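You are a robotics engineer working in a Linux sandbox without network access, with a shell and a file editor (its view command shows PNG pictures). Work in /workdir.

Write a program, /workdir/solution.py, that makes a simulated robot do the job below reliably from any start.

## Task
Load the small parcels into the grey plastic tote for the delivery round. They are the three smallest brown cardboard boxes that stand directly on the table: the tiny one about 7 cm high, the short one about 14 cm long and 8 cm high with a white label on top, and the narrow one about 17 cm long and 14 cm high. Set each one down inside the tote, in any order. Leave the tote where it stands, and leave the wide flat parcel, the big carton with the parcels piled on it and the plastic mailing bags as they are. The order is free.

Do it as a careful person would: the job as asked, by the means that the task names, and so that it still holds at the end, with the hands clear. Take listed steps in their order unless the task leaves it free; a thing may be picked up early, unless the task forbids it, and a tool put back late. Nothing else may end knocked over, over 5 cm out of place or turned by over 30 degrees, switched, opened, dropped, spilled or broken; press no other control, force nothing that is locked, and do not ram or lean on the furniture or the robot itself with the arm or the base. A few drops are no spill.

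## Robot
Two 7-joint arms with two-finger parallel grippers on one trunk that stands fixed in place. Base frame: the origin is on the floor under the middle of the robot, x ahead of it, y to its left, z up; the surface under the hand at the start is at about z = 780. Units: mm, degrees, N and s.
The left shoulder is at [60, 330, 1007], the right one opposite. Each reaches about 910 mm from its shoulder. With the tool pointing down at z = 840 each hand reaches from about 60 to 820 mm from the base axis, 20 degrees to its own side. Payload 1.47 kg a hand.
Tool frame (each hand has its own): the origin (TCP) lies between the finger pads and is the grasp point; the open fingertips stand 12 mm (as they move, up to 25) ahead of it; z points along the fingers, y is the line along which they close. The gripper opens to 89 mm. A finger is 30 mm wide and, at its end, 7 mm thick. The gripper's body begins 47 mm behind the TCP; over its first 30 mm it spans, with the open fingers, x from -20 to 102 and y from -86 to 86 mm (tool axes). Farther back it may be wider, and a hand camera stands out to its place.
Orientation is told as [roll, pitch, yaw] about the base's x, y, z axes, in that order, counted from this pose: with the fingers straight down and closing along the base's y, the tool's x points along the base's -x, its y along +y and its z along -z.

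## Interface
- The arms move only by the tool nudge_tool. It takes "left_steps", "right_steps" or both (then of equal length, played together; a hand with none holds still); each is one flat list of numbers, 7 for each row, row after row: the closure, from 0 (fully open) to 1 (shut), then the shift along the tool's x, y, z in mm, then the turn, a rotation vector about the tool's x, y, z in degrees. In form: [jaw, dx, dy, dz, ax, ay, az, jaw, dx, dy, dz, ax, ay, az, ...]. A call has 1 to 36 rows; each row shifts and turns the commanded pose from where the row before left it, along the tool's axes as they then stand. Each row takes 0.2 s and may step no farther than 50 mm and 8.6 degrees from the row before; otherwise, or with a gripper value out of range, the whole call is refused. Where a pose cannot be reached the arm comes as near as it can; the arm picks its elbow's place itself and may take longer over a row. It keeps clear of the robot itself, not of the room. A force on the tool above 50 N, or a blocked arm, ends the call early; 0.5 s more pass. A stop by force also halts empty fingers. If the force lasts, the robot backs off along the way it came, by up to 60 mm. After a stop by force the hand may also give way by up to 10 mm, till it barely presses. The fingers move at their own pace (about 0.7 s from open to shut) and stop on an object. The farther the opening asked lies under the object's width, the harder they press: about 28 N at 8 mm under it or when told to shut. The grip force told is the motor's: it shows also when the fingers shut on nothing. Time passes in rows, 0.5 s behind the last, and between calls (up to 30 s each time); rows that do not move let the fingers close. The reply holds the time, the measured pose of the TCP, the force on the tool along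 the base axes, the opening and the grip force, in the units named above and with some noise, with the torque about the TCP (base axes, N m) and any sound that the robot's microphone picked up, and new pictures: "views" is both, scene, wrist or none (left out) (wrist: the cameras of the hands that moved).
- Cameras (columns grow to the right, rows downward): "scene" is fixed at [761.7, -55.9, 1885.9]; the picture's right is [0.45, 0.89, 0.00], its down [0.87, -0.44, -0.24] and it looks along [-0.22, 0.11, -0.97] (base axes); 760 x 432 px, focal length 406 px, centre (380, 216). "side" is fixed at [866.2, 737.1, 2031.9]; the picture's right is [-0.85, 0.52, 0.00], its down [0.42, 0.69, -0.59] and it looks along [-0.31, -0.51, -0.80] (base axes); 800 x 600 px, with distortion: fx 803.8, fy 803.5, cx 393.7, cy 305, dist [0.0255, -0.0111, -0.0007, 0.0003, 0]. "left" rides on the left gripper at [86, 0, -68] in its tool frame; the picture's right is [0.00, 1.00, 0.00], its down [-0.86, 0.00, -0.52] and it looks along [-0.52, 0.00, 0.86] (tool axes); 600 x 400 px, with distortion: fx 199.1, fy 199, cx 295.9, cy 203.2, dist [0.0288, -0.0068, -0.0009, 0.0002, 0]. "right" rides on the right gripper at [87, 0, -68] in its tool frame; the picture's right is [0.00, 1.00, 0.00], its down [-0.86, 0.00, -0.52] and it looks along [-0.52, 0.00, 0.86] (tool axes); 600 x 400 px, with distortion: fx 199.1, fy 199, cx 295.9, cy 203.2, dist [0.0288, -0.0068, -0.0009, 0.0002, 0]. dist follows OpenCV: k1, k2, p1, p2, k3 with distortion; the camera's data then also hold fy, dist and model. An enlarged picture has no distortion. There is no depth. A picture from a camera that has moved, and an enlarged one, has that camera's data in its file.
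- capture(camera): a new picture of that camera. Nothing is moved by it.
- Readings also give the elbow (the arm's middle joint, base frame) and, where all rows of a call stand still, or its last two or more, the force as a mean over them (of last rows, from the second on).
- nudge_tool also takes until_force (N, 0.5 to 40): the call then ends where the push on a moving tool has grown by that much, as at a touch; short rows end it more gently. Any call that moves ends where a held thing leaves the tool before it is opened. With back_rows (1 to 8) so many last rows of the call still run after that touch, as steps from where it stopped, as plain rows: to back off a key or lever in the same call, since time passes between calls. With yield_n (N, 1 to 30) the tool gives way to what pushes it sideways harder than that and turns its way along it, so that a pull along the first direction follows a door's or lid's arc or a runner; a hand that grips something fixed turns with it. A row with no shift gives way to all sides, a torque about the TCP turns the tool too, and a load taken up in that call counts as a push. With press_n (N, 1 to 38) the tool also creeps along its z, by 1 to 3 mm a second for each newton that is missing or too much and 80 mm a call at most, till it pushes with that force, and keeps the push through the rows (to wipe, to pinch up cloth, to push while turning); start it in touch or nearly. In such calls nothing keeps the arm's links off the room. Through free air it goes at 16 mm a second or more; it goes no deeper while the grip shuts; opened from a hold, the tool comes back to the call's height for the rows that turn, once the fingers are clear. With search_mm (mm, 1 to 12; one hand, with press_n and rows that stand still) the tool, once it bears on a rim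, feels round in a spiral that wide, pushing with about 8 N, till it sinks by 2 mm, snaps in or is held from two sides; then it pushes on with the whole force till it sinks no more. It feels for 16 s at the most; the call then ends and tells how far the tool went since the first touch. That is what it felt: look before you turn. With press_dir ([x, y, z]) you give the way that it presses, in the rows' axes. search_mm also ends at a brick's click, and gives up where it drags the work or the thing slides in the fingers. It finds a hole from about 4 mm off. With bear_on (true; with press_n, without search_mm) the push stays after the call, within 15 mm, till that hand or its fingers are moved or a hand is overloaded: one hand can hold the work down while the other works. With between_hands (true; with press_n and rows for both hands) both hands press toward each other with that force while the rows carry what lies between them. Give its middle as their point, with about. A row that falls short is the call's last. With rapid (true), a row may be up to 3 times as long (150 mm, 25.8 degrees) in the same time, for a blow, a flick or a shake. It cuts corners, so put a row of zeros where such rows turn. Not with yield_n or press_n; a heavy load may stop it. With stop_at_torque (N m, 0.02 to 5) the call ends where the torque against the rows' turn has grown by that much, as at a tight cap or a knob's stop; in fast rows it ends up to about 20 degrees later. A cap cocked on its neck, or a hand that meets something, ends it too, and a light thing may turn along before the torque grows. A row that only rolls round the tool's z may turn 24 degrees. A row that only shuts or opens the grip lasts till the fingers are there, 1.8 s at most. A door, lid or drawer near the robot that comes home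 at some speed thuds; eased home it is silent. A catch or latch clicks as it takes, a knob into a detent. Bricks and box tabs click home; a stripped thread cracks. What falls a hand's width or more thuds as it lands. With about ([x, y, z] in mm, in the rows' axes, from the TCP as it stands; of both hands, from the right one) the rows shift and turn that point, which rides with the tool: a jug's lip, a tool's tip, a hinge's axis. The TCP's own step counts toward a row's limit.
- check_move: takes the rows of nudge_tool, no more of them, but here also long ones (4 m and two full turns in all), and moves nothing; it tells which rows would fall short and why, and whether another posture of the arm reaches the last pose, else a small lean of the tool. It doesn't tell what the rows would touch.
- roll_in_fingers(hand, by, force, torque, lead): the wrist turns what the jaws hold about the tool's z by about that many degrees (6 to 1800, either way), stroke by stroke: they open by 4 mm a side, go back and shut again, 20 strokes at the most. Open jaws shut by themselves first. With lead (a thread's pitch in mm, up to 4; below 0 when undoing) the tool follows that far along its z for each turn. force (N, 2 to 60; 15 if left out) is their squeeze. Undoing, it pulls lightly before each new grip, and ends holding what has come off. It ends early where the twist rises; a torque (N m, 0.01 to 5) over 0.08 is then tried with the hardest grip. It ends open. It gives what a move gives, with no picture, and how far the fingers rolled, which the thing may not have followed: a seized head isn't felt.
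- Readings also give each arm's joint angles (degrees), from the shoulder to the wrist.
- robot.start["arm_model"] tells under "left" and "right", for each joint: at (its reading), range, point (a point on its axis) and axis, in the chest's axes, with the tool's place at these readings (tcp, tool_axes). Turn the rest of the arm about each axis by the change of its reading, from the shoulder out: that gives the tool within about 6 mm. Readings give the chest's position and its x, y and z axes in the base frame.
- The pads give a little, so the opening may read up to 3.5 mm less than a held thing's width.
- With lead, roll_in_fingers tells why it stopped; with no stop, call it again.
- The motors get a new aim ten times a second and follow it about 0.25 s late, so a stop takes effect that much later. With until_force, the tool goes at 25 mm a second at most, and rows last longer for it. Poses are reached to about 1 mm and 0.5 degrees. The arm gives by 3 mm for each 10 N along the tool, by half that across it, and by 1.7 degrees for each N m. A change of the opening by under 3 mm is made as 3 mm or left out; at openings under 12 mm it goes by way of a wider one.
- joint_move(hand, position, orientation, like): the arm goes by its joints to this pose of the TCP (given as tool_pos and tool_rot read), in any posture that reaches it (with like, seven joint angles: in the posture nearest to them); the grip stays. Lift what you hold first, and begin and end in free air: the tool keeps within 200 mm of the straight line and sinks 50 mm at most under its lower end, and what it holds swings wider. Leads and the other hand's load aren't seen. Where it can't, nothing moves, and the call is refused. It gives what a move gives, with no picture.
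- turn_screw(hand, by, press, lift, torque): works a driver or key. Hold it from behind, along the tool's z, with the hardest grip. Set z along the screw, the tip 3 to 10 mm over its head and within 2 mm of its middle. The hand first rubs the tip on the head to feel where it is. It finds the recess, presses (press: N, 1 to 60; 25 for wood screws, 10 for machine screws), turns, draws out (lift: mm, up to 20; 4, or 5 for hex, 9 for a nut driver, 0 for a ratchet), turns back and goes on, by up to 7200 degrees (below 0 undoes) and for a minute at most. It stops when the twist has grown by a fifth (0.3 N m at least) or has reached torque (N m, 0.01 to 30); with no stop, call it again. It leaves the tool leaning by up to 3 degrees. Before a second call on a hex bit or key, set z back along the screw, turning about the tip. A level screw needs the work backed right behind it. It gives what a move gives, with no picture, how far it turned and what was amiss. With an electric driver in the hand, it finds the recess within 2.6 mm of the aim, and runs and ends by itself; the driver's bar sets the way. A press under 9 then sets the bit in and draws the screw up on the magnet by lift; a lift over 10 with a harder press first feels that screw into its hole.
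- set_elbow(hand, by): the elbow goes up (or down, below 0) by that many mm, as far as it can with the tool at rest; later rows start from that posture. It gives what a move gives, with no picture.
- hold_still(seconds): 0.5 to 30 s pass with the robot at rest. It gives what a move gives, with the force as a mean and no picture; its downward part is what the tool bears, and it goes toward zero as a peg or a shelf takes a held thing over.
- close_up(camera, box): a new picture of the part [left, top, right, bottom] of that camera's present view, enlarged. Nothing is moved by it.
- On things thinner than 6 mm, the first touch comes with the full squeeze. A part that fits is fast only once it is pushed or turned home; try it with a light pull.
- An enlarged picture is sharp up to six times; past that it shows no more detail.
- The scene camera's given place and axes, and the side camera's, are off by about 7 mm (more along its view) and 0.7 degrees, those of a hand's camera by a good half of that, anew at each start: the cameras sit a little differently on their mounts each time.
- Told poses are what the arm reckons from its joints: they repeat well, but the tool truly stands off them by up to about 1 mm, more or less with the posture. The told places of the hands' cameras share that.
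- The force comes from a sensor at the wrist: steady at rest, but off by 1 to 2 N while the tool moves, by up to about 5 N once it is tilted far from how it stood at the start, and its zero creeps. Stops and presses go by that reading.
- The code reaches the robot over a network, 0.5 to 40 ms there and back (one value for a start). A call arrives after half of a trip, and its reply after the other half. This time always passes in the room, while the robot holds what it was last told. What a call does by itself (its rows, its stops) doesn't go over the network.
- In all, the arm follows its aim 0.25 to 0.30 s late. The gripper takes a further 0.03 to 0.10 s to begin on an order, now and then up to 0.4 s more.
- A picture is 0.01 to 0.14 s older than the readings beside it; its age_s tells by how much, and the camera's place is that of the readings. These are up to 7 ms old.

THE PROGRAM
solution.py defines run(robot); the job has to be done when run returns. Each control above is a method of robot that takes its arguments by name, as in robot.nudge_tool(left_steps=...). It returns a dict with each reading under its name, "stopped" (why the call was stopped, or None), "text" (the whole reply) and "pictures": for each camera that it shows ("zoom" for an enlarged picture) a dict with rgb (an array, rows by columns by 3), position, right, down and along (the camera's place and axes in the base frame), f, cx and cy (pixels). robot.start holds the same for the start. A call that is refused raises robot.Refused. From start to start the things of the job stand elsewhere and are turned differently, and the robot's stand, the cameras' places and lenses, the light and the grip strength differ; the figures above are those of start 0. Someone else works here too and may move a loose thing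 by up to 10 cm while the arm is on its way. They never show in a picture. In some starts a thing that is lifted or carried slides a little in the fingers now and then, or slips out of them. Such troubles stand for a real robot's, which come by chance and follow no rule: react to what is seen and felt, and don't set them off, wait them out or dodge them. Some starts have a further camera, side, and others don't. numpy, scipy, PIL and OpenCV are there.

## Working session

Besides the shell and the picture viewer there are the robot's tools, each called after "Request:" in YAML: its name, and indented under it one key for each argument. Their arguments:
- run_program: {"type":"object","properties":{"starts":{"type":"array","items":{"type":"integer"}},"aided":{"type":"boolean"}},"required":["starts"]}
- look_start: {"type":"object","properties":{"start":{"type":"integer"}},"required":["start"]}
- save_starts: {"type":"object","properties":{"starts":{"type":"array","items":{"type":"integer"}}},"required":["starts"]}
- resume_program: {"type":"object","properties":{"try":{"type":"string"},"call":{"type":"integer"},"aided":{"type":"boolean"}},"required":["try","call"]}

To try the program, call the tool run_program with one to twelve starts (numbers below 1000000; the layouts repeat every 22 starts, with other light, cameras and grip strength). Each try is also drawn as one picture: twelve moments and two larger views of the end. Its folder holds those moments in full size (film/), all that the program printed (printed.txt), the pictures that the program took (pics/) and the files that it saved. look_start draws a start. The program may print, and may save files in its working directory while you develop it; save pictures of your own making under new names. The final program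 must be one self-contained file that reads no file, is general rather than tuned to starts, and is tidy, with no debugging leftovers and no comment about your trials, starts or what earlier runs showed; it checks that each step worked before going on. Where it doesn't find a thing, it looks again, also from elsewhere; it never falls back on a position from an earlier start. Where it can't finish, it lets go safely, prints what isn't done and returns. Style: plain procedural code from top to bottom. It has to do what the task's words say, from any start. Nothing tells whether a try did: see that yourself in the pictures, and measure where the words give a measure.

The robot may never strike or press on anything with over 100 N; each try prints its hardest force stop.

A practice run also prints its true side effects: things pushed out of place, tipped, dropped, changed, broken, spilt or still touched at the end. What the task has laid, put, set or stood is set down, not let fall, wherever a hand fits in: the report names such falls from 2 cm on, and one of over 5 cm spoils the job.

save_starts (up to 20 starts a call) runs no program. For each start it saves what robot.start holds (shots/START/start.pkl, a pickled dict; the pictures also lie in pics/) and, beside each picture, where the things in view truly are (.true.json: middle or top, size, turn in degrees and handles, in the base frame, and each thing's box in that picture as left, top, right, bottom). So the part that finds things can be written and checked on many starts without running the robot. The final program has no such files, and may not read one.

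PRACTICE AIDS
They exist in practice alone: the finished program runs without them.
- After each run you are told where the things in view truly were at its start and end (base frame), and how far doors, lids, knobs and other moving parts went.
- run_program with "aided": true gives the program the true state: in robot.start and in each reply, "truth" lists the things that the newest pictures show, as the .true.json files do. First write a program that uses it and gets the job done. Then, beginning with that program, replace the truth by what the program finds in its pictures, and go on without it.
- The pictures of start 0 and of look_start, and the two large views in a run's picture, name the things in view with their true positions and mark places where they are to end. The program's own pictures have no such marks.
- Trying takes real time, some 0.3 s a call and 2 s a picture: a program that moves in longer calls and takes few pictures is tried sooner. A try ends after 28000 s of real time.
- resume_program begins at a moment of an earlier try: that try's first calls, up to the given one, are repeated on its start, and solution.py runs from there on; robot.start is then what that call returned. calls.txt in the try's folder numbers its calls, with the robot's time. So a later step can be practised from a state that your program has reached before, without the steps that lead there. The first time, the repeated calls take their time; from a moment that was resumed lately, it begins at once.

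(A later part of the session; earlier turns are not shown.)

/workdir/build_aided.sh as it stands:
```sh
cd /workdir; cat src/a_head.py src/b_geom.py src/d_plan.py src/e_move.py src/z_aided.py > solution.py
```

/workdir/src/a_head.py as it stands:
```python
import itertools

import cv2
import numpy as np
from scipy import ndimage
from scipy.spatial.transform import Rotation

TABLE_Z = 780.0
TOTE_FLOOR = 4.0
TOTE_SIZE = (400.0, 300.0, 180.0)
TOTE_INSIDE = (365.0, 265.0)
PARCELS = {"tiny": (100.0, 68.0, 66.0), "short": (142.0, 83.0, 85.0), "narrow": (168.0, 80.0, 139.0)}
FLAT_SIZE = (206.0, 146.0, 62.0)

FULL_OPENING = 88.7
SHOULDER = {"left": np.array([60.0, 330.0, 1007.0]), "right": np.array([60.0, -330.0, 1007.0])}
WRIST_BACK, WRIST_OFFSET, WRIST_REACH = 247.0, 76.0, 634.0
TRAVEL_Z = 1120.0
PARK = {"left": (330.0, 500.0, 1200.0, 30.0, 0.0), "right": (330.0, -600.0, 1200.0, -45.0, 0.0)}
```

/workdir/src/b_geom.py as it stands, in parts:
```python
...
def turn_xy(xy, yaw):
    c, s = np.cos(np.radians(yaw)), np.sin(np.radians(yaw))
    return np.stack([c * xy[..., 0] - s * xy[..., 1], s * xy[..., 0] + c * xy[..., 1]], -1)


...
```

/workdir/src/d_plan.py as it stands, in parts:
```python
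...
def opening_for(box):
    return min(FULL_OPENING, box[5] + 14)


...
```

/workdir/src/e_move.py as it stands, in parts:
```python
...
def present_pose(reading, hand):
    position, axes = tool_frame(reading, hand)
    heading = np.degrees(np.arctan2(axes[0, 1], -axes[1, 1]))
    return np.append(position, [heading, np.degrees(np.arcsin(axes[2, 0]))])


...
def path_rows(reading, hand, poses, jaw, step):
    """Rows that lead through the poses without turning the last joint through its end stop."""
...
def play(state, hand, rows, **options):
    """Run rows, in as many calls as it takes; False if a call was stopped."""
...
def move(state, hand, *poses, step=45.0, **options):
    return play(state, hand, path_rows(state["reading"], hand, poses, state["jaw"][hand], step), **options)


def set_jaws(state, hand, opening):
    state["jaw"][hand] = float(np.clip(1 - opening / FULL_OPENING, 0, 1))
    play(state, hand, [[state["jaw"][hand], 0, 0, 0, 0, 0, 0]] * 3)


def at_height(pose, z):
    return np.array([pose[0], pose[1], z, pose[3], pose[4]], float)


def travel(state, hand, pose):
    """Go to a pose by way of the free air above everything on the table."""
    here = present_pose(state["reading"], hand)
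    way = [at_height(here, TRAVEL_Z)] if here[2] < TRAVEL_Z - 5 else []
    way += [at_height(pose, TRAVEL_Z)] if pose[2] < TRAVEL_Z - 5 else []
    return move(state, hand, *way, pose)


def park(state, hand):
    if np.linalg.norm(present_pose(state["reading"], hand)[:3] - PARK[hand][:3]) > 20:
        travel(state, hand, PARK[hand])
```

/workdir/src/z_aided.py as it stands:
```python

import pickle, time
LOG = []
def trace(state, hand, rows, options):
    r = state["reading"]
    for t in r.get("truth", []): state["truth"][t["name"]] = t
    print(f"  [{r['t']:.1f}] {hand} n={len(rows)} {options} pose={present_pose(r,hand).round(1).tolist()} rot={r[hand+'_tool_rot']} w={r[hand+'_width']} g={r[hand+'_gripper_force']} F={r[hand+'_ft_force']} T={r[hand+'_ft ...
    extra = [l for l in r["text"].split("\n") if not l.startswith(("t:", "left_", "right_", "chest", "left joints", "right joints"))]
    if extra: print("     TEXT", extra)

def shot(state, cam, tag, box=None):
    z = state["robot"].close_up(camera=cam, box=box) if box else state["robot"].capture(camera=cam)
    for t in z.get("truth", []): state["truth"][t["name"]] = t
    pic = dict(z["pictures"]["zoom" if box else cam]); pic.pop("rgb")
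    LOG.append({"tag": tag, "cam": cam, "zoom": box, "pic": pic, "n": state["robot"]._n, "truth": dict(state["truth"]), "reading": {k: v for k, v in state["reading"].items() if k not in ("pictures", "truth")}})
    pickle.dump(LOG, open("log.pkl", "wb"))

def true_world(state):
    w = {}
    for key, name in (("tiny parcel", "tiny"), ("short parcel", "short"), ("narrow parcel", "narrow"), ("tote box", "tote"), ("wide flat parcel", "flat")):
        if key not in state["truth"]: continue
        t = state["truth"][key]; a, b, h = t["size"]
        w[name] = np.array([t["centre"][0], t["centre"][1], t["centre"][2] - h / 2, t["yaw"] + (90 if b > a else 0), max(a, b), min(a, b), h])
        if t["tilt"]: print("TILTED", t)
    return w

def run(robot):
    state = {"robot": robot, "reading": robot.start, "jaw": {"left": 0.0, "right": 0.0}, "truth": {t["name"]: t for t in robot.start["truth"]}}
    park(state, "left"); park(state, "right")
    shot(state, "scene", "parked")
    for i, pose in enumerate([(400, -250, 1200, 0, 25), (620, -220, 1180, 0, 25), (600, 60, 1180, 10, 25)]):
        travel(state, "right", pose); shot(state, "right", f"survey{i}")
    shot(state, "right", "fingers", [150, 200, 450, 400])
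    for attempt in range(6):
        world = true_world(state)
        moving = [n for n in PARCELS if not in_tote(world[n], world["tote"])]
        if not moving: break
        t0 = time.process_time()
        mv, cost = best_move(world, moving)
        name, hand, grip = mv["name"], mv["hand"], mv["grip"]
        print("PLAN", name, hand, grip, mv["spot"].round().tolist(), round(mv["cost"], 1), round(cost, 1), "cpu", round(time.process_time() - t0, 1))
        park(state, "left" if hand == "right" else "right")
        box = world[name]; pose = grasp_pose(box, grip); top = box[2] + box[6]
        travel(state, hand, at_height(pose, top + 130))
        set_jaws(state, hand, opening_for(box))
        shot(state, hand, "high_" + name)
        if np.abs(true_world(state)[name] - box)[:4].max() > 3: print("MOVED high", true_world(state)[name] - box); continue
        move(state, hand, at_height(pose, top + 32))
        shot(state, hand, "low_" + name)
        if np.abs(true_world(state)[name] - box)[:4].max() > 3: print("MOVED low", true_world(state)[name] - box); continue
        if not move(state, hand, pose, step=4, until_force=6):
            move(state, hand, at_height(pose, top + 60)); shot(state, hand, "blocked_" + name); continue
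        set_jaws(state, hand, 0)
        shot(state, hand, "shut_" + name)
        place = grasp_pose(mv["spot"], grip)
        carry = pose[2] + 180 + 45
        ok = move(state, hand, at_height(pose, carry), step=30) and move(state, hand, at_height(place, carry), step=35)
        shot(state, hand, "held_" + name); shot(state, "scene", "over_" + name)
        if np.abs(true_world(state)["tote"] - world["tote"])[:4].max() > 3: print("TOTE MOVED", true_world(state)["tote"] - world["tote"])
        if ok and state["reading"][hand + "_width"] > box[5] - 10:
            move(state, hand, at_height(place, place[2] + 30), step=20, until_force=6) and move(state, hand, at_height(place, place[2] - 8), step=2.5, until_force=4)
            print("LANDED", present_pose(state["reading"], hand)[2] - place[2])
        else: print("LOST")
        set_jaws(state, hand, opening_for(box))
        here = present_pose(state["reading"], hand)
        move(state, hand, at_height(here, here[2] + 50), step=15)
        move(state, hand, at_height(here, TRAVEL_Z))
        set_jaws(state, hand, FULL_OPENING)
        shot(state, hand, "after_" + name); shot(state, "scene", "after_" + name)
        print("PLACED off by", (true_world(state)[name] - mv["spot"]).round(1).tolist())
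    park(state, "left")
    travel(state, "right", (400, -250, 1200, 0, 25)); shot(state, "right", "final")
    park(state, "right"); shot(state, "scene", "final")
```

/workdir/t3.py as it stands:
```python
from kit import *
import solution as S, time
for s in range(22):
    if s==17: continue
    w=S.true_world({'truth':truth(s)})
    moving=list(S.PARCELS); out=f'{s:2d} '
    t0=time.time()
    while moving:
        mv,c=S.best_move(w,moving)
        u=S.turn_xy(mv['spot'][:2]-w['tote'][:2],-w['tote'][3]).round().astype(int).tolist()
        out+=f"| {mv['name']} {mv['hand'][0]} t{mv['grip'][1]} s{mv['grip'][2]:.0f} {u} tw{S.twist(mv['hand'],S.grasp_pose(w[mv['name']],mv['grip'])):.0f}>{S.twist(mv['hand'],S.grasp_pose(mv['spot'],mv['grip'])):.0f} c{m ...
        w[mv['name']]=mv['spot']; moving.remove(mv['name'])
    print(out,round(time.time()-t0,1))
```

View /workdir/my/a.png

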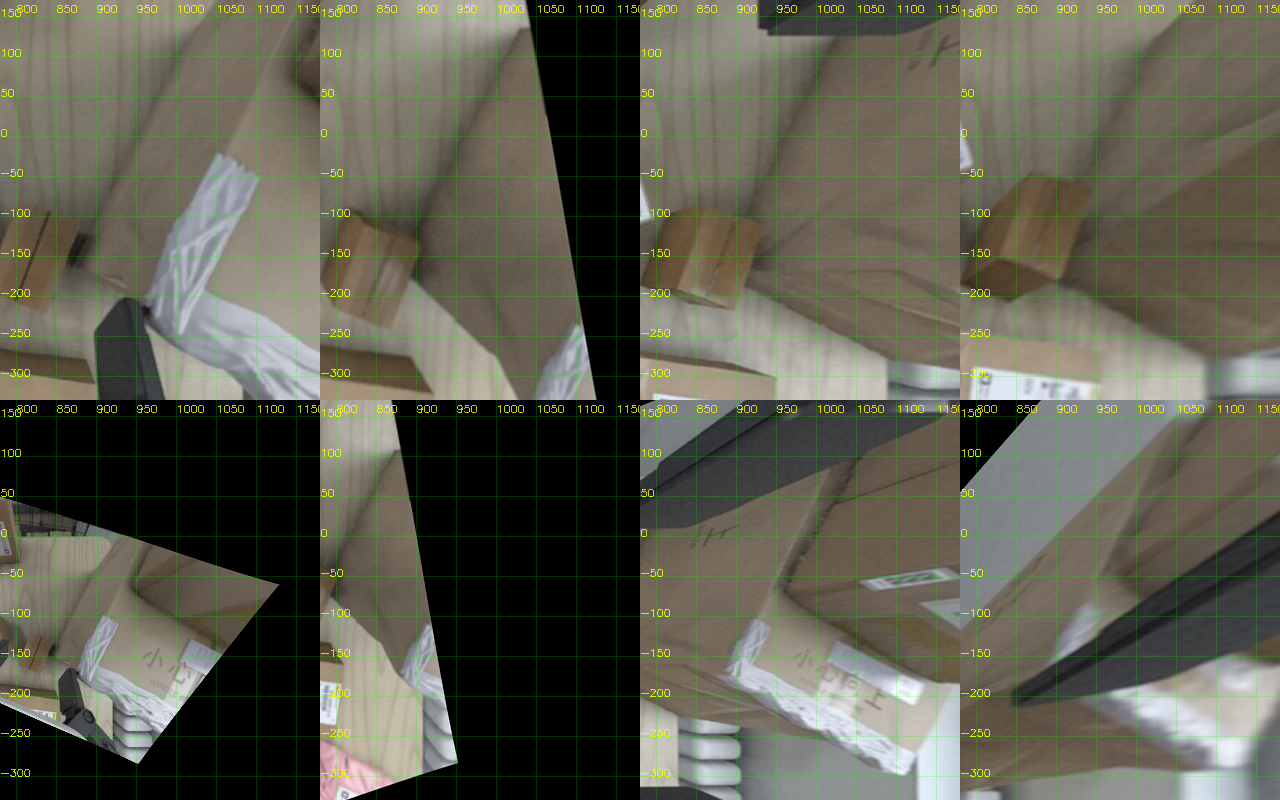

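```bash
cd /workdir
python3 - <<'E'
import re
p='/workdir/src/a_head.py'; s=open(p).read()
s=s.replace("FLAT_SIZE = (206.0, 146.0, 62.0)\n","FLAT_SIZE = (206.0, 146.0, 62.0)\nCARTON_SIZE = (345.0, 260.0, 205.0)\nPILE_HEIGHT = 500.0\n")
s=s.replace("TRAVEL_Z = 1120.0\n","TRAVEL_Z = 1120.0\nTURN_RADIUS = 600.0\n").replace("634.0","638.0")
open(p,'w').write(s)
p='/workdir/src/e_move.py'; s=open(p).read()
a=s.index("def travel("); b=s.index("def park(")
s=s[:a]+'''def drawn_in(hand, pose):
    """The pose pulled toward the shoulder, to where the hand has room to turn."""
    out = pose[:2] - SHOULDER[hand][:2]
    return np.append(SHOULDER[hand][:2] + out * min(1.0, TURN_RADIUS / np.linalg.norm(out)), pose[2:])


def travel(state, hand, pose, height=TRAVEL_Z, **options):
    """Go to a pose by way of the free air above everything on the table."""
    here = present_pose(state["reading"], hand)
    up, over = at_height(here, max(height, here[2])), at_height(pose, max(height, pose[2]))
    way = [up, drawn_in(hand, up), drawn_in(hand, over), over, np.array(pose, float)]
    return move(state, hand, *[b for a, b in zip([here] + way, way) if np.abs(b - a).max() > 0.1], **options)


'''+s[b:]
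s=s.replace('''    return play(state, hand, path_rows(state["reading"], hand, poses, state["jaw"][hand], step), **options)''','''    rows = path_rows(state["reading"], hand, poses, state["jaw"][hand], step)
    return play(state, hand, rows + [[state["jaw"][hand], 0, 0, 0, 0, 0, 0]] * 3, **options)''')
open(p,'w').write(s)
p='/workdir/src/z_aided.py'; s=open(p).read()
s=s.replace("import pickle, time\n","import pickle, time, builtins\ndef print(*a):\n    with open('trace.txt','a') as f: builtins.print(*a, file=f)\n")
s=s.replace('; pic.pop("rgb")','; pic.pop("rgb")')
s=s.replace('''    return w
''','''    if "flat" in w:
        state.setdefault("carton", np.array([*(w["flat"][:2] + [878 - 776, -174 + 335] + turn_xy(np.array([172.5, -130]), 64)), 780, 64, 345, 260, 500]))
        w["carton"] = state["carton"]
    return w
''')
s=s.replace("[(400, -250, 1200, 0, 25), (620, -220, 1180, 0, 25), (600, 60, 1180, 10, 25)]","[(420, -250, 1200, 0, 25), (600, -320, 1200, 15, 40), (560, 60, 1200, 0, 35)]")
s=s.replace('''    shot(state, "right", "fingers", [150, 200, 450, 400])\n''','')
s=s.replace('''        travel(state, hand, at_height(pose, top + 130))
        set_jaws(state, hand, opening_for(box))
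''','''        state["jaw"][hand] = 1 - opening_for(box) / FULL_OPENING
        travel(state, hand, at_height(pose, top + 130))
''')
s=s.replace('''        set_jaws(state, hand, 0)
''','''        under = 1.7 if name == "short" else 3
        if name == "short" and TEST:
            for u in (0, 0.5, 1, 1.5, 2, 2.5):
                print("ASK", box[5] - u); set_jaws(state, hand, box[5] - u); set_jaws(state, hand, box[5] - u); set_jaws(state, hand, 89)
        set_jaws(state, hand, box[5] - under)
''')
s=s.replace('''ok = move(state, hand, at_height(pose, carry), step=30) and move(state, hand, at_height(place, carry), step=35)''','''ok = move(state, hand, at_height(pose, carry), step=30) and travel(state, hand, at_height(place, carry), height=carry, step=35)''')
s=s.replace('''state["reading"][hand + "_width"] > box[5] - 10''','''state["reading"][hand + "_gripper_force"] > 3''')
s=s.replace("LOG = []\n","LOG = []\nTEST = True\n").replace('(400, -250, 1200, 0, 25)); shot','(420, -250, 1200, 0, 25)); shot')
s=s.replace('''"chest", ''','''"chest", "stops so far", "stopped in", ''').replace("stop={r['stopped']}","stop={(r['stopped'] or '')[:130]}").replace(" rot={r[hand+'_tool_rot']}","").replace(" el={np.round(r[hand+'_elbow']).tolist()}","")
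open(p,'w').write(s)
E
sh build_aided.sh; python3 t3.py | cut -c1-200 | sed -n '1p;3,4p;12,14p'
```

```text
 0 | short r t0 s0 [84, 12] tw-5>1 c1.2/10.0 | tiny r t35 s20 [-120, -36] tw57>59 c6.8/8.1 | narrow l t0 s0 [-12, -36] tw17>62 c1.1/1.1  1.6
 2 | short r t0 s0 [-84, -12] tw-45>-82 c1.3/10.0 | tiny r t35 s20 [120, -36] tw60>8 c6.8/8.7 | narrow r t15 s0 [12, -24] tw-37>-82 c1.6/1.6  1.7
 3 | tiny r t40 s10 [120, 36] tw53>-93 c4.2/6.1 | short r t0 s0 [12, -36] tw-68>-21 c0.4/1.9 | narrow l t0 s0 [-84, 12] tw35>52 c0.9/0.9  2.4
11 | short r t10 s0 [-84, 36] tw-5>-4 c2.2/8.0 | tiny r t0 s0 [108, -24] tw2>-122 c0.7/5.8 | narrow l t0 s0 [12, 36] tw73>61 c4.5/4.5  2.9
12 | short r t30 s0 [84, -12] tw-28>-12 c3.3/18.4 | tiny r t15 s0 [-84, -24] tw-2>10 c1.6/15.1 | narrow r t15 s0 [0, 36] tw-68>-1 c11.9/11.9  1.6
13 | tiny r t40 s0 [-120, -36] tw56>-94 c3.9/7.4 | short r t0 s0 [84, -12] tw30>-32 c1.3/3.5 | narrow l t20 s0 [-12, -24] tw5>56 c2.0/2.0  1.5
```

Request:
run_program:
  starts: [0,2,3,4]
  aided: true

```text
start 0: the program ran to its end; ended at 208 s after 123 calls; force stops 0; side effects: parcel clips was dropped, not set down; short parcel was let fall 19 cm into its place; picture: runs/006_start0/film.png
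truly, at the start (base frame, mm): narrow parcel middle [683.0, 187.0, 849.0], turned 94.0 degrees; tote top [400.0, -250.0, 784.0], turned -90.0 degrees; short parcel middle [658.0, -91.0, 822.0], turned -73.0 degrees; tiny parcel middle [822.0, -148.0, 813.0], turned -111.0 degrees; tote box middle [400.0, -250.0, 870.0], turned -90.0 degrees; right elastic cord middle [426.0, 731.0, 744.0]; wide flat parcel middle [776.0, -335.0, 811.0], turned -98.0 degrees
truly, at the end (base frame, mm): narrow parcel middle [365.0, -238.0, 853.0], turned 91.0 degrees; tote top [400.0, -250.0, 784.0], turned -90.0 degrees; short parcel middle [406.0, -331.0, 826.0], turned -90.0 degrees; tiny parcel middle [364.0, -130.0, 817.0], turned -90.0 degrees

start 2: the program ran to its end; ended at 275 s after 173 calls; force stops 0; side effects: parcel clips was dropped, not set down; short parcel was let fall 21 cm into its place; picture: runs/006_start2/film.png
truly, at the start (base frame, mm): narrow parcel middle [614.0, 140.0, 849.0], turned 93.0 degrees; tote top [411.0, -343.0, 784.0], turned 2.0 degrees; short parcel middle [467.0, -72.0, 822.0], turned 77.0 degrees; tiny parcel middle [822.0, -198.0, 813.0], turned -111.0 degrees; tote box middle [411.0, -343.0, 870.0], turned 2.0 degrees; mailing bag middle [647.0, -625.0, 795.0], turned -70.0 degrees; wide flat parcel middle [776.0, -385.0, 811.0], turned -98.0 degrees
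truly, at the end (base frame, mm): narrow parcel middle [422.0, -329.0, 853.0], turned 2.0 degrees; tote top [411.0, -343.0, 784.0], turned 2.0 degrees; short parcel middle [327.0, -356.0, 826.0], turned 1.0 degrees; tiny parcel middle [531.0, -374.0, 817.0], turned -178.0 degrees; tote box middle [411.0, -343.0, 870.0], turned 2.0 degrees

start 3: the program ran to its end; ended at 198 s after 120 calls; force stops 0; side effects: parcel clips was dropped, not set down; short parcel was let fall 22 cm into its place; picture: runs/006_start3/film.png
truly, at the start (base frame, mm): narrow parcel middle [584.0, 130.0, 849.0], turned -76.0 degrees; tote top [400.0, -200.0, 784.0], turned -90.0 degrees; short parcel middle [647.0, -25.0, 822.0], turned 49.0 degrees; tiny parcel middle [822.0, -98.0, 813.0], turned -111.0 degrees; tote box middle [400.0, -200.0, 870.0], turned -90.0 degrees; right elastic cord middle [426.0, 781.0, 744.0]; mailing bag middle [647.0, -525.0, 795.0], turned -70.0 degrees
truly, at the end (base frame, mm): narrow parcel middle [413.0, -188.0, 853.0], turned -90.0 degrees; tote top [400.0, -200.0, 784.0], turned -90.0 degrees; short parcel middle [354.0, -283.0, 826.0], turned 90.0 degrees; tiny parcel middle [376.0, -79.0, 817.0], turned -89.0 degrees

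start 4: the program ran to its end; ended at 248 s after 138 calls; force stops 0; side effects: none; picture: runs/006_start4/film.png
truly, at the start (base frame, mm): narrow parcel middle [527.0, 175.0, 849.0], turned 163.0 degrees; tote top [376.0, -171.0, 784.0], turned 81.0 degrees; short parcel middle [758.0, 16.0, 822.0], turned -90.0 degrees; tiny parcel middle [776.0, -130.0, 813.0], turned 29.0 degrees; tote box middle [376.0, -171.0, 870.0], turned 81.0 degrees; wide flat parcel middle [776.0, -285.0, 811.0], turned -98.0 degrees
truly, at the end (base frame, mm): narrow parcel middle [355.0, -82.0, 853.0], turned 81.0 degrees; tote top [376.0, -171.0, 784.0], turned 81.0 degrees; short parcel middle [411.0, -261.0, 826.0], turned -99.0 degrees; tiny parcel middle [341.0, -166.0, 817.0], turned 171.0 degrees
```

```bash
cd /workdir/runs; for s in 0 2 3 4; do echo == $s; grep -A3 ASK 006_start$s/trace.txt | grep -v '^--' | awk '/ASK/{printf "\n%s %s: ",$1,$2; next} {match($0,/w=[0-9.]* g=[0-9.]*/); printf "%s | ", substr($0,RSTART,RLENGTH)}' | head -7; echo; done; grep -A12 "ASK 80.5" 006_start0/trace.txt | sed -E 's/ q=\[[^]]*\]//' | cut -c1-200; grep -E "MOVED|TEXT|LOST|LANDED|PLAN" 006_start[24]/trace.txt | cut -c1-150
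```

```text
== 0

ASK 83.0: w=83.2 g=0.2 | w=83.2 g=0.5 | w=88.7 g=0.1 | 
ASK 82.5: w=83.2 g=0.6 | w=83.2 g=0.2 | w=88.7 g=0.1 | 
ASK 82.0: w=82.8 g=1.8 | w=82.8 g=2.0 | w=88.7 g=0.0 | 
ASK 81.5: w=82.8 g=2.5 | w=82.8 g=2.2 | w=88.4 g=0.0 | 
ASK 81.0: w=82.4 g=4.6 | w=82.4 g=4.7 | w=88.7 g=0.1 | 
ASK 80.5: w=82.4 g=3.9 | w=82.4 g=4.2 | w=88.7 g=0.1 | 

== 2

ASK 83.0: w=82.9 g=0.1 | w=82.9 g=0.4 | w=88.8 g=0.1 | 
ASK 82.5: w=82.9 g=0.0 | w=82.9 g=0.4 | w=88.8 g=0.0 | 
ASK 82.0: w=82.9 g=1.4 | w=82.9 g=2.0 | w=88.3 g=0.1 | 
ASK 81.5: w=82.4 g=2.7 | w=82.4 g=2.4 | w=88.3 g=0.0 | 
ASK 81.0: w=82.4 g=3.4 | w=82.4 g=3.6 | w=88.8 g=0.0 | 
ASK 80.5: w=82.4 g=3.5 | w=82.4 g=3.9 | w=88.8 g=0.0 | 

== 3

ASK 83.0: w=82.8 g=0.0 | w=82.8 g=0.3 | w=88.9 g=0.0 | 
ASK 82.5: w=82.8 g=0.5 | w=82.8 g=0.3 | w=88.9 g=0.0 | 
ASK 82.0: w=82.8 g=1.7 | w=82.8 g=1.6 | w=88.5 g=0.0 | 
ASK 81.5: w=82.5 g=2.4 | w=82.5 g=2.4 | w=88.5 g=0.1 | 
ASK 81.0: w=82.5 g=4.0 | w=82.5 g=3.5 | w=88.9 g=0.3 | 
ASK 80.5: w=82.5 g=3.5 | w=82.5 g=4.1 | w=88.9 g=0.1 | 
== 4

ASK 83.0: w=83.2 g=0.1 | w=83.2 g=0.6 | w=88.7 g=0.0 | 
ASK 82.5: w=83.2 g=0.2 | w=83.2 g=0.9 | w=88.7 g=0.1 | 
ASK 82.0: w=82.8 g=2.4 | w=82.8 g=2.1 | w=88.7 g=0.1 | 
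ASK 81.5: w=82.8 g=2.0 | w=82.8 g=2.5 | w=88.7 g=0.2 | 
ASK 81.0: w=82.4 g=6.1 | w=82.4 g=6.2 | w=88.7 g=0.0 | 
ASK 80.5: w=82.4 g=5.9 | w=82.4 g=6.7 | w=88.7 g=0.1 | 
ASK 80.5
  [52.4] right n=3 {} pose=[658.6, -91.8, 839.7, 17.2, 0.0] w=82.4 g=3.9 F=[-0.2, 0.1, 0.3] T=[0.0, 0.02, 0.01] stop=
  [53.5] right n=3 {} pose=[658.6, -91.8, 839.7, 17.2, 0.0] w=82.4 g=4.2 F=[-0.2, 0.1, 0.4] T=[0.02, -0.04, 0.01] stop=
  [54.8] right n=3 {} pose=[658.6, -91.8, 839.7, 17.2, 0.0] w=88.7 g=0.1 F=[0.0, 0.1, 0.1] T=[-0.01, 0.0, 0.01] stop=
  [56.5] right n=3 {} pose=[658.3, -92.0, 839.8, 17.2, -0.1] w=82.1 g=0.1 F=[-0.1, 0.0, 0.3] T=[0.01, -0.01, 0.0] stop=stopped in row 3 (right hand): the held thing left the tool; the commanded pose i
  [59.2] right n=11 {} pose=[658.2, -91.5, 1064.7, 17.2, -0.1] w=82.1 g=0.0 F=[0.1, -0.1, -0.1] T=[0.02, 0.02, 0.0] stop=
  [62.6] right n=14 {} pose=[410.8, -332.6, 1063.3, -0.2, 0.0] w=82.1 g=0.0 F=[0.3, -0.1, 0.2] T=[0.02, 0.05, 0.0] stop=
LOST
  [63.9] right n=3 {} pose=[410.9, -332.6, 1063.3, -0.2, 0.0] w=88.7 g=0.0 F=[0.3, -0.2, 0.2] T=[0.03, 0.05, 0.0] stop=
  [65.9] right n=7 {} pose=[411.0, -332.9, 1113.7, -0.2, 0.0] w=88.7 g=0.1 F=[0.1, -0.1, 0.2] T=[0.02, 0.03, 0.0] stop=
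  [67.2] right n=4 {} pose=[411.0, -332.8, 1119.8, -0.2, 0.0] w=88.7 g=0.0 F=[-0.1, 0.0, 0.1] T=[0.0, -0.01, 0.0] stop=
  [68.3] right n=3 {} pose=[411.0, -332.8, 1119.7, -0.2, 0.0] w=88.7 g=0.0 F=[-0.1, 0.0, 0.1] T=[0.0, -0.01, -0.01] stop=
PLACED off by [250.0, 239.0, -4.5, 15.0, 0.0, 0.0, 0.0]
--
ASK 80.5
  [99.9] right n=3 {} pose=[662.2, -95.2, 840.4, 15.0, -0.2] w=82.1 g=2.9 F=[0.2, 0.0, 0.4] T=[0.0, 0.04, 0.0] stop=
  [101.1] right n=3 {} pose=[662.2, -95.2, 840.4, 15.0, -0.2] w=82.1 g=2.1 F=[0.1, -0.2, 0.3] T=[0.02, 0.03, -0.01] stop=
  [102.4] right n=3 {} pose=[662.2, -95.2, 839.4, 15.0, -0.2] w=88.7 g=0.1 F=[0.1, 0.0, 0.2] T=[0.0, 0.03, 0.0] stop=
  [103.7] right n=3 {} pose=[662.2, -95.2, 839.5, 15.0, -0.2] w=82.1 g=0.1 F=[0.3, -0.1, 0.3] T=[0.01, 0.04, 0.0] stop=
  [106.5] right n=11 {} pose=[661.6, -95.0, 1064.1, 15.0, 0.5] w=82.1 g=0.6 F=[0.0, 0.0, -1.4] T=[0.01, 0.01, -0.01] stop=
  [110.0] right n=15 {} pose=[411.5, -333.8, 1064.9, -0.0, 0.2] w=82.1 g=0.1 F=[0.1, 0.0, -1.1] T=[0.0, 0.04, 0.0] stop=
TILTED {'name': 'short parcel', 'centre': [411.0, -334.0, 1017.0], 'size': [83.0, 142.0, 85.0], 'yaw': -90.0, 'tilt': 1, 'foot_top_z': [973.0, 1060.0]}
LOST
  [111.4] right n=3 {} pose=[411.7, -333.8, 1065.2, -0.0, 0.2] w=88.7 g=0.1 F=[0.0, 0.2, 0.1] T=[-0.03, 0.01, 0.0] stop=
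     TEXT ['heard: thud']
  [113.3] right n=7 {} pose=[412.2, -333.7, 1115.2, -0.0, -0.3] w=88.7 g=0.1 F=[-0.1, 0.0, 0.1] T=[0.01, 0.0, -0.01] stop=
  [114.7] right n=4 {} pose=[411.3, -334.4, 1120.5, 0.0, 0.4] w=88.7 g=0.0 F=[-0.2, 0.0, 0.2] T=[0.0, -0.03, -0.01] stop=
006_start2/trace.txt:PLAN short right (180, 0, np.float64(0.0)) [327.0, -358.0, 784.0, 92.0, 142.0, 83.0, 85.0] 1.3 10.0 cpu 1.5
006_start2/trace.txt:LOST
006_start2/trace.txt:PLAN short right (180, 0, np.float64(0.0)) [327.0, -358.0, 784.0, 92.0, 142.0, 83.0, 85.0] 1.3 10.0 cpu 1.4
006_start2/trace.txt:LOST
006_start2/trace.txt:PLAN short right (180, 0, np.float64(0.0)) [327.0, -358.0, 784.0, 92.0, 142.0, 83.0, 85.0] 1.3 10.0 cpu 1.3
006_start2/trace.txt:LOST
006_start2/trace.txt:     TEXT ['heard: thud']
006_start2/trace.txt:PLAN tiny right (180, 35, np.float64(20.0)) [532.0, -375.0, 784.0, 182.0, 100.0, 68.0, 66.0] 6.8 8.7 cpu 0.2
006_start2/trace.txt:LANDED 7.149999999999977
006_start2/trace.txt:PLAN narrow right (180, 15, np.float64(0.0)) [423.0, -331.0, 784.0, 92.0, 168.0, 80.0, 139.0] 1.7 1.7 cpu 0.2
006_start2/trace.txt:     TEXT ['heard: thud']
006_start2/trace.txt:LOST
006_start2/trace.txt:PLAN narrow right (180, 0, np.float64(0.0)) [423.0, -331.0, 784.0, 92.0, 168.0, 80.0, 139.0] 0.7 0.7 cpu 0.2
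006_start2/trace.txt:LANDED 6.899999999999977
006_start4/trace.txt:PLAN tiny right (0, 10, np.float64(0.0)) [340.0, -165.0, 784.0, 351.0, 100.0, 68.0, 66.0] 1.1 9.0 cpu 2.7
006_start4/trace.txt:     TEXT ['heard: thud']
006_start4/trace.txt:LOST
006_start4/trace.txt:PLAN tiny right (0, 15, np.float64(0.0)) [340.0, -165.0, 784.0, 171.0, 100.0, 68.0, 66.0] 2.3 10.2 cpu 2.4
006_start4/trace.txt:LOST
006_start4/trace.txt:PLAN tiny right (0, 15, np.float64(0.0)) [340.0, -165.0, 784.0, 171.0, 100.0, 68.0, 66.0] 2.3 10.3 cpu 2.5
006_start4/trace.txt:LOST
006_start4/trace.txt:PLAN tiny right (0, 15, np.float64(0.0)) [340.0, -165.0, 784.0, 171.0, 100.0, 68.0, 66.0] 2.3 10.2 cpu 2.4
006_start4/trace.txt:LANDED 7.649999999999977
006_start4/trace.txt:PLAN short left (0, 20, np.float64(0.0)) [410.0, -261.0, 784.0, 351.0, 142.0, 83.0, 85.0] 4.1 5.7 cpu 0.3
006_start4/trace.txt:LANDED 1.3999999999999773
006_start4/trace.txt:PLAN narrow left (180, 0, np.float64(0.0)) [354.0, -82.0, 784.0, 171.0, 168.0, 80.0, 139.0] 1.5 1.5 cpu 0.2
006_start4/trace.txt:LANDED 3.7999999999999545
```

```bash
cd /workdir/runs; f(){ sed -E 's/ q=\[[^]]*\]//; s/the commanded.*//' | cut -c1-190; }; grep -m1 -A10 "PLAN narrow" 006_start2/trace.txt | tail -7| f; grep -m1 -A3 "LOST" <(grep -A30 "PLAN narrow" 006_start2/trace.txt) >/dev/null; grep "PLACED" 006_start2/trace.txt | tail -3;  echo; grep -A9 "PLAN tiny" 006_start4/trace.txt | grep -vE "w=82|PLAN" | f | head -22; grep PLACED 006_start4/trace.txt; for s in 0 3; do grep -E "w=(6[0-9]|7[0-9]|80)\." 006_start$s/trace.txt | awk '{match($0,/w=[0-9.]* g=[0-9.]*/); printf "%s | ", substr($0,RSTART,RLENGTH)}'; echo; done
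```

```text
  [221.2] right n=3 {} pose=[613.8, 140.5, 897.2, 3.0, 15.1] w=79.9 g=16.4 F=[-0.3, 0.3, 0.3] T=[-0.11, -0.22, 0.07] stop=
  [224.1] right n=11 {} pose=[614.3, 140.3, 1121.9, 3.3, 23.0] w=79.9 g=17.2 F=[-0.4, -0.1, -4.3] T=[-0.02, -0.01, -0.01] stop=
  [225.8] right n=20 {} pose=[513.3, 42.6, 1122.6, 0.0, 23.0] w=76.7 g=0.0 F=[-0.8, 0.2, 0.4] T=[-0.01, -0.09, 0.01] stop=stopped in row 6 (right hand): the held thing left the tool; 
     TEXT ['heard: thud']
LOST
  [227.3] right n=3 {} pose=[513.1, 42.7, 1122.6, -0.1, 22.9] w=88.8 g=0.1 F=[0.0, -0.1, 0.2] T=[0.02, 0.02, 0.01] stop=
  [229.3] right n=7 {} pose=[513.7, 42.4, 1172.6, -0.1, 22.9] w=88.8 g=0.1 F=[-0.3, -0.2, -0.1] T=[0.04, -0.05, 0.02] stop=
PLACED off by [-1.2, 0.8, 0.0, -360.0, 0.0, 0.0, 0.0]
PLACED off by [137.4, 424.6, -4.5, 85.0, 0.0, 0.0, 0.0]
PLACED off by [-0.6, 1.6, -0.5, 0.0, 0.0, 0.0, 0.0]

  [35.8] right n=3 {} pose=[776.3, -129.5, 823.6, 29.1, 10.1] w=68.0 g=17.3 F=[-0.3, -0.3, 2.3] T=[0.01, 0.02, -0.01] stop=
  [38.2] right n=11 {} pose=[776.9, -129.4, 1048.0, 28.9, 18.1] w=65.2 g=0.0 F=[-0.1, 0.0, 0.0] T=[-0.03, -0.01, -0.01] stop=stopped in row 9 (right hand): the held thing left the tool; 
     TEXT ['heard: thud']
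LOST
--
  [58.4] right n=3 {} pose=[779.6, -121.8, 825.0, 31.5, 14.9] w=68.0 g=18.4 F=[-0.5, -0.1, 2.6] T=[-0.03, -0.01, -0.01] stop=
  [60.2] right n=11 {} pose=[780.0, -121.6, 951.9, 31.9, 15.4] w=65.5 g=0.0 F=[-0.1, -0.3, 0.0] T=[0.02, -0.01, 0.01] stop=stopped in row 5 (right hand): the held thing left the tool; 
LOST
--
  [80.4] right n=3 {} pose=[780.9, -129.5, 824.1, 39.0, 15.0] w=68.0 g=18.5 F=[-0.1, -0.1, -0.2] T=[0.02, 0.01, 0.0] stop=
  [82.2] right n=11 {} pose=[780.5, -129.0, 961.6, 39.0, 15.0] w=65.2 g=0.1 F=[0.0, -0.3, 0.5] T=[0.03, 0.02, 0.0] stop=stopped in row 5 (right hand): the held thing left the tool; 
LOST
--
  [102.5] right n=3 {} pose=[788.3, -126.3, 824.3, 42.6, 15.2] w=68.0 g=19.0 F=[-0.3, -0.3, 0.5] T=[0.01, -0.01, -0.01] stop=
  [105.3] right n=11 {} pose=[788.2, -125.4, 1049.6, 42.9, 22.0] w=68.0 g=18.6 F=[0.0, -0.4, -1.0] T=[0.04, -0.02, 0.01] stop=
  [111.1] right n=26 {} pose=[340.5, -166.5, 1050.3, 171.1, 15.1] w=68.0 g=18.4 F=[-0.2, -0.3, -0.8] T=[0.02, -0.04, -0.01] stop=
  [120.0] right n=13 {'until_force': 6} pose=[340.9, -165.9, 858.3, 171.0, 15.1] w=68.0 g=18.7 F=[-0.1, 0.3, -0.3] T=[-0.08, -0.05, 0.02] stop=
  [122.9] right n=19 {'until_force': 4} pose=[341.2, -165.8, 836.4, 171.1, 15.0] w=68.0 g=18.4 F=[-0.5, 0.0, 0.6] T=[-0.01, -0.06, 0.01] stop=stopped in row 11 (right hand): the force on the
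LANDED 7.649999999999977
PLACED off by [439.6, 43.4, -4.0, -319.0, 0.0, 0.0, 0.0]
PLACED off by [440.6, 36.4, -4.0, -132.0, 0.0, 0.0, 0.0]
PLACED off by [447.6, 39.4, -4.0, -128.0, 0.0, 0.0, 0.0]
PLACED off by [0.6, -0.6, 0.0, 0.0, 0.0, 0.0, 0.0]
PLACED off by [0.7, 0.5, -0.5, -360.0, 0.0, 0.0, 0.0]
PLACED off by [1.4, 0.4, -0.5, 0.0, 0.0, 0.0, 0.0]
w=68.0 g=18.6 | w=68.0 g=18.7 | w=68.0 g=19.1 | w=68.0 g=18.8 | w=68.0 g=19.1 | w=79.9 g=16.6 | w=79.9 g=16.8 | w=79.9 g=16.1 | w=79.9 g=17.1 | w=79.9 g=16.7 | 
w=68.0 g=18.3 | w=68.0 g=18.7 | w=68.0 g=18.4 | w=68.0 g=18.4 | w=68.0 g=18.7 | w=80.2 g=16.3 | w=75.6 g=0.1 | w=80.2 g=17.1 | w=76.0 g=0.0 | w=80.2 g=16.3 | w=80.2 g=16.9 | w=80.2 g=16.2 | w=80.2 g=16.7 | w=80.2 g=16.5 | 
```

```bash
cd /workdir; sed -i 's/TEST = True/TEST = False/; s/under = 1.7 if name == "short" else 3/under = 6 if name == "short" else 100/; s/for attempt in range(6)/for attempt in range(9)/' src/z_aided.py; sed -i 's/state\["reading"\]\[hand + "_gripper_force"\] > 3/state["reading"][hand + "_width"] > 60/' src/z_aided.py; sh build_aided.sh
cat > ev.sh <<'E'
# usage: ev.sh runprefix : short event list per start
for d in $(ls -d /workdir/runs/$1_start* | sort -V); do echo "== ${d##*/}"; awk '/^PLAN/{printf "\n  %s %s %s%s",$2,$3,$4,$5; g=0} /g=([5-9]|[1-9][0-9])\./{ if(!g){match($0,/w=[0-9.]* g=[0-9.]*/); printf " %s", substr($0,RSTART,RLENGTH); g=1}} /left the tool/{match($0,/pose=[^]]*/); printf " SLIP@%s", substr($0,RSTART+6,RLENGTH-6)} /passed its limit/{printf " FORCE"} /blocked/{printf " BLOCKED"} /TEXT/{printf " %s",$0} /MOVED/{printf " %s",$0} /^LANDED/{printf " land %.1f",$2} /^PLACED/{$1=$2=$3=""; if(!($0 ~ /\[-?[0-2]\.[0-9], -?[0-2]\.[0-9],/)) printf " off%s",$0}' $d/trace.txt | tr -s ' ' | sed 1d; echo; done
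E
```

```text
(no output)
```

Request:
run_program:
  starts: [2,3,4,5,6,7,8,9]
  aided: true

```text
start 2: the program ran to its end; ended at 166 s after 86 calls; force stops 0; side effects: none; picture: runs/007_start2/film.png
truly, at the start (base frame, mm): narrow parcel middle [614.0, 140.0, 849.0], turned 93.0 degrees; tote top [411.0, -343.0, 784.0], turned 2.0 degrees; short parcel middle [467.0, -72.0, 822.0], turned 77.0 degrees; tiny parcel middle [822.0, -198.0, 813.0], turned -111.0 degrees; tote box middle [411.0, -343.0, 870.0], turned 2.0 degrees; mailing bag middle [647.0, -625.0, 795.0], turned -70.0 degrees; wide flat parcel middle [776.0, -385.0, 811.0], turned -98.0 degrees
truly, at the end (base frame, mm): narrow parcel middle [425.0, -377.0, 853.0], turned 2.0 degrees; tote top [411.0, -343.0, 784.0], turned 2.0 degrees; short parcel middle [328.0, -358.0, 826.0], turned 2.0 degrees; tiny parcel middle [521.0, -375.0, 817.0], turned -178.0 degrees; tote box middle [411.0, -343.0, 870.0], turned 2.0 degrees

start 3: the program ran to its end; ended at 150 s after 72 calls; force stops 0; side effects: none; picture: runs/007_start3/film.png
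truly, at the start (base frame, mm): narrow parcel middle [584.0, 130.0, 849.0], turned -76.0 degrees; tote top [400.0, -200.0, 784.0], turned -90.0 degrees; short parcel middle [647.0, -25.0, 822.0], turned 49.0 degrees; tiny parcel middle [822.0, -98.0, 813.0], turned -111.0 degrees; tote box middle [400.0, -200.0, 870.0], turned -90.0 degrees; right elastic cord middle [426.0, 781.0, 744.0]; mailing bag middle [647.0, -525.0, 795.0], turned -70.0 degrees
truly, at the end (base frame, mm): narrow parcel middle [412.0, -188.0, 853.0], turned -90.0 degrees; tote top [400.0, -200.0, 784.0], turned -90.0 degrees; short parcel middle [353.0, -283.0, 826.0], turned 90.0 degrees; tiny parcel middle [375.0, -81.0, 817.0], turned -90.0 degrees

start 4: the program ran to its end; ended at 189 s after 104 calls; force stops 0; side effects: none; picture: runs/007_start4/film.png
truly, at the start (base frame, mm): narrow parcel middle [527.0, 175.0, 849.0], turned 163.0 degrees; tote top [376.0, -171.0, 784.0], turned 81.0 degrees; short parcel middle [758.0, 16.0, 822.0], turned -90.0 degrees; tiny parcel middle [776.0, -130.0, 813.0], turned 29.0 degrees; tote box middle [376.0, -171.0, 870.0], turned 81.0 degrees; wide flat parcel middle [776.0, -285.0, 811.0], turned -98.0 degrees
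truly, at the end (base frame, mm): narrow parcel middle [353.0, -82.0, 853.0], turned 81.0 degrees; tote top [376.0, -171.0, 784.0], turned 81.0 degrees; short parcel middle [411.0, -262.0, 826.0], turned -99.0 degrees; tiny parcel middle [341.0, -166.0, 817.0], turned -9.0 degrees

start 5: the program ran to its end; ended at 148 s after 72 calls; force stops 0; side effects: none; picture: runs/007_start5/film.png
truly, at the start (base frame, mm): narrow parcel middle [598.0, 156.0, 849.0], turned -48.0 degrees; tote top [400.0, -200.0, 784.0], turned -90.0 degrees; short parcel middle [655.0, -49.0, 822.0], turned -65.0 degrees; tiny parcel middle [822.0, -98.0, 813.0], turned -111.0 degrees; tote box middle [400.0, -200.0, 870.0], turned -90.0 degrees; right elastic cord middle [426.0, 781.0, 744.0]; wide flat parcel middle [776.0, -285.0, 811.0], turned -98.0 degrees
truly, at the end (base frame, mm): narrow parcel middle [377.0, -189.0, 853.0], turned -90.0 degrees; tote top [400.0, -200.0, 784.0], turned -90.0 degrees; short parcel middle [412.0, -284.0, 826.0], turned -90.0 degrees; tiny parcel middle [376.0, -82.0, 817.0], turned -90.0 degrees

start 6: the program ran to its end; ended at 200 s after 120 calls; force stops 0; side effects: parcel flask was dropped, not set down; narrow parcel was let fall 8 cm into its place; picture: runs/007_start6/film.png
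truly, at the start (base frame, mm): narrow parcel middle [600.0, 107.0, 849.0], turned -5.0 degrees; tote top [400.0, -250.0, 784.0], turned -90.0 degrees; short parcel middle [753.0, -143.0, 822.0], turned 172.0 degrees; tiny parcel middle [620.0, -178.0, 813.0], turned 177.0 degrees; tote box middle [400.0, -250.0, 870.0], turned -90.0 degrees; right elastic cord middle [426.0, 731.0, 744.0]
truly, at the end (base frame, mm): narrow parcel middle [481.0, 118.0, 820.0], turned 170.0 degrees; tote top [400.0, -250.0, 784.0], turned -90.0 degrees; short parcel middle [411.0, -323.0, 826.0], turned 90.0 degrees; tiny parcel middle [328.0, -203.0, 817.0], turned -180.0 degrees

start 7: the program ran to its end; ended at 157 s after 72 calls; force stops 0; side effects: none; picture: runs/007_start7/film.png
truly, at the start (base frame, mm): narrow parcel middle [513.0, 79.0, 849.0], turned -130.0 degrees; tote top [400.0, -250.0, 784.0], turned -90.0 degrees; short parcel middle [686.0, 1.0, 822.0], turned 7.0 degrees; tiny parcel middle [822.0, -148.0, 813.0], turned -111.0 degrees; tote box middle [400.0, -250.0, 870.0], turned -90.0 degrees
truly, at the end (base frame, mm): narrow parcel middle [363.0, -167.0, 853.0], turned -90.0 degrees; tote top [400.0, -250.0, 784.0], turned -90.0 degrees; short parcel middle [363.0, -263.0, 826.0], turned 90.0 degrees; tiny parcel middle [436.0, -372.0, 817.0], turned 90.0 degrees

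start 8: the program ran to its end; ended at 148 s after 72 calls; force stops 0; side effects: none; picture: runs/007_start8/film.png
truly, at the start (base frame, mm): narrow parcel middle [632.0, 76.0, 849.0], turned 179.0 degrees; tote top [371.0, -218.0, 784.0], turned 88.0 degrees; short parcel middle [739.0, -84.0, 822.0], turned 6.0 degrees; tiny parcel middle [620.0, -234.0, 813.0], turned -169.0 degrees; tote box middle [371.0, -218.0, 870.0], turned 88.0 degrees; right elastic cord middle [376.0, 681.0, 744.0]; wide flat parcel middle [726.0, -385.0, 811.0], turned -98.0 degrees; mailing bag middle [597.0, -625.0, 795.0], turned -70.0 degrees
truly, at the end (base frame, mm): narrow parcel middle [366.0, -144.0, 853.0], turned 87.0 degrees; tote top [373.0, -228.0, 784.0], turned 87.0 degrees; short parcel middle [416.0, -304.0, 826.0], turned -92.0 degrees; tiny parcel middle [337.0, -226.0, 817.0], turned 178.0 degrees

start 9: the program ran to its end; ended at 142 s after 70 calls; force stops 0; side effects: none; picture: runs/007_start9/film.png
truly, at the start (base frame, mm): narrow parcel middle [564.0, 125.0, 849.0], turned 154.0 degrees; tote top [400.0, -250.0, 784.0], turned -90.0 degrees; short parcel middle [675.0, -102.0, 822.0], turned -74.0 degrees; tiny parcel middle [822.0, -148.0, 813.0], turned -111.0 degrees; tote box middle [400.0, -250.0, 870.0], turned -90.0 degrees; right elastic cord middle [426.0, 731.0, 744.0]
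truly, at the end (base frame, mm): narrow parcel middle [364.0, -335.0, 853.0], turned 90.0 degrees; tote top [400.0, -250.0, 784.0], turned -90.0 degrees; short parcel middle [365.0, -237.0, 826.0], turned -90.0 degrees; tiny parcel middle [435.0, -130.0, 817.0], turned -90.0 degrees
```

```bash
cd /workdir; sh ev.sh 007
```

```text
== 007_start2
 short right (180,0, w=81.5 g=13.4 land -0.3
 tiny right (180,35, w=68.0 g=27.7 SLIP@814.3, -217.3, 991.5, 68.9, 36.0 off [277.8, 129.8, -4.0, -297.0, 0.0, 0.0, 0.0]
 tiny right (180,25, w=68.3 g=28.0 land 11.1
 narrow right (180,15, w=79.9 g=27.9 land 10.4
== 007_start3
 tiny right (180,40, w=68.0 g=27.7 land 8.9
 short right (180,0, w=81.7 g=13.2 land 10.8
 narrow left (0,0, w=80.2 g=27.4 land 20.2
== 007_start4
 tiny right (0,10, w=68.0 g=27.9 land -0.1
 short left (0,20, w=81.2 g=16.0 land 7.4
 narrow left (180,0, w=79.9 g=27.9 SLIP@526.6, 175.6, 1036.5, 73.0, -0.1 off [184.4, 256.4, -4.5, 80.0, 0.0, 0.0, 0.0]
 narrow left (180,0, w=79.9 g=28.1 SLIP@538.2, 174.8, 1057.8, 71.1, -0.1 off [181.4, 258.4, -4.5, 81.0, 0.0, 0.0, 0.0]
 narrow left (180,0, w=79.9 g=28.0 land 5.7
== 007_start5
 short right (0,0, w=81.2 g=16.0 land 6.2
 tiny right (180,40, w=68.0 g=27.8 land 15.3
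 narrow left (0,0, w=80.1 g=27.9 land 23.6
== 007_start6
 tiny right (180,5, w=68.0 g=28.4 land -0.6
 short right (180,15, w=81.6 g=12.2 SLIP@752.4, -141.8, 1067.4, 81.8, 18.2 TEXT ['heard: thud'] off [370.0, 177.0, -4.5, 74.0, 0.0, 0.0, 0.0]
 short right (180,30, w=81.6 g=12.9 land 10.9
 narrow left (180,0, w=80.0 g=27.5 SLIP@600.0, 108.0, 1085.6, -95.1, 0.1 off [45.0, 284.0, -33.5, 169.0, 0.0, 0.0, 0.0]
 narrow left (0,0,
 narrow left (0,0,
 narrow left (0,0,
 narrow left (0,0,
 narrow left (0,0,
== 007_start7
 tiny right (180,35, w=68.0 g=27.4 land 0.0
 short left (180,5, w=81.3 g=15.8 land -0.4
 narrow right (0,0, w=79.9 g=28.5 land -1.1
== 007_start8
 tiny right (180,0, w=68.0 g=27.5 land 0.2
 short right (0,25, TEXT ['the right forearm leant on something, up to 20 N'] w=81.6 g=13.4 TEXT ['the right forearm leant on something, up to 5 N'] TOTE MOVED [ 2. -10. 0. -1. 0. 0. 0.] land 0.4
 narrow left (180,0, w=80.4 g=27.6 land 4.9
== 007_start9
 tiny right (180,35, w=68.1 g=27.6 land -0.1
 short right (0,0, w=81.3 g=15.7 land 0.4
 narrow right (180,0, w=80.4 g=27.3 land -0.4
```

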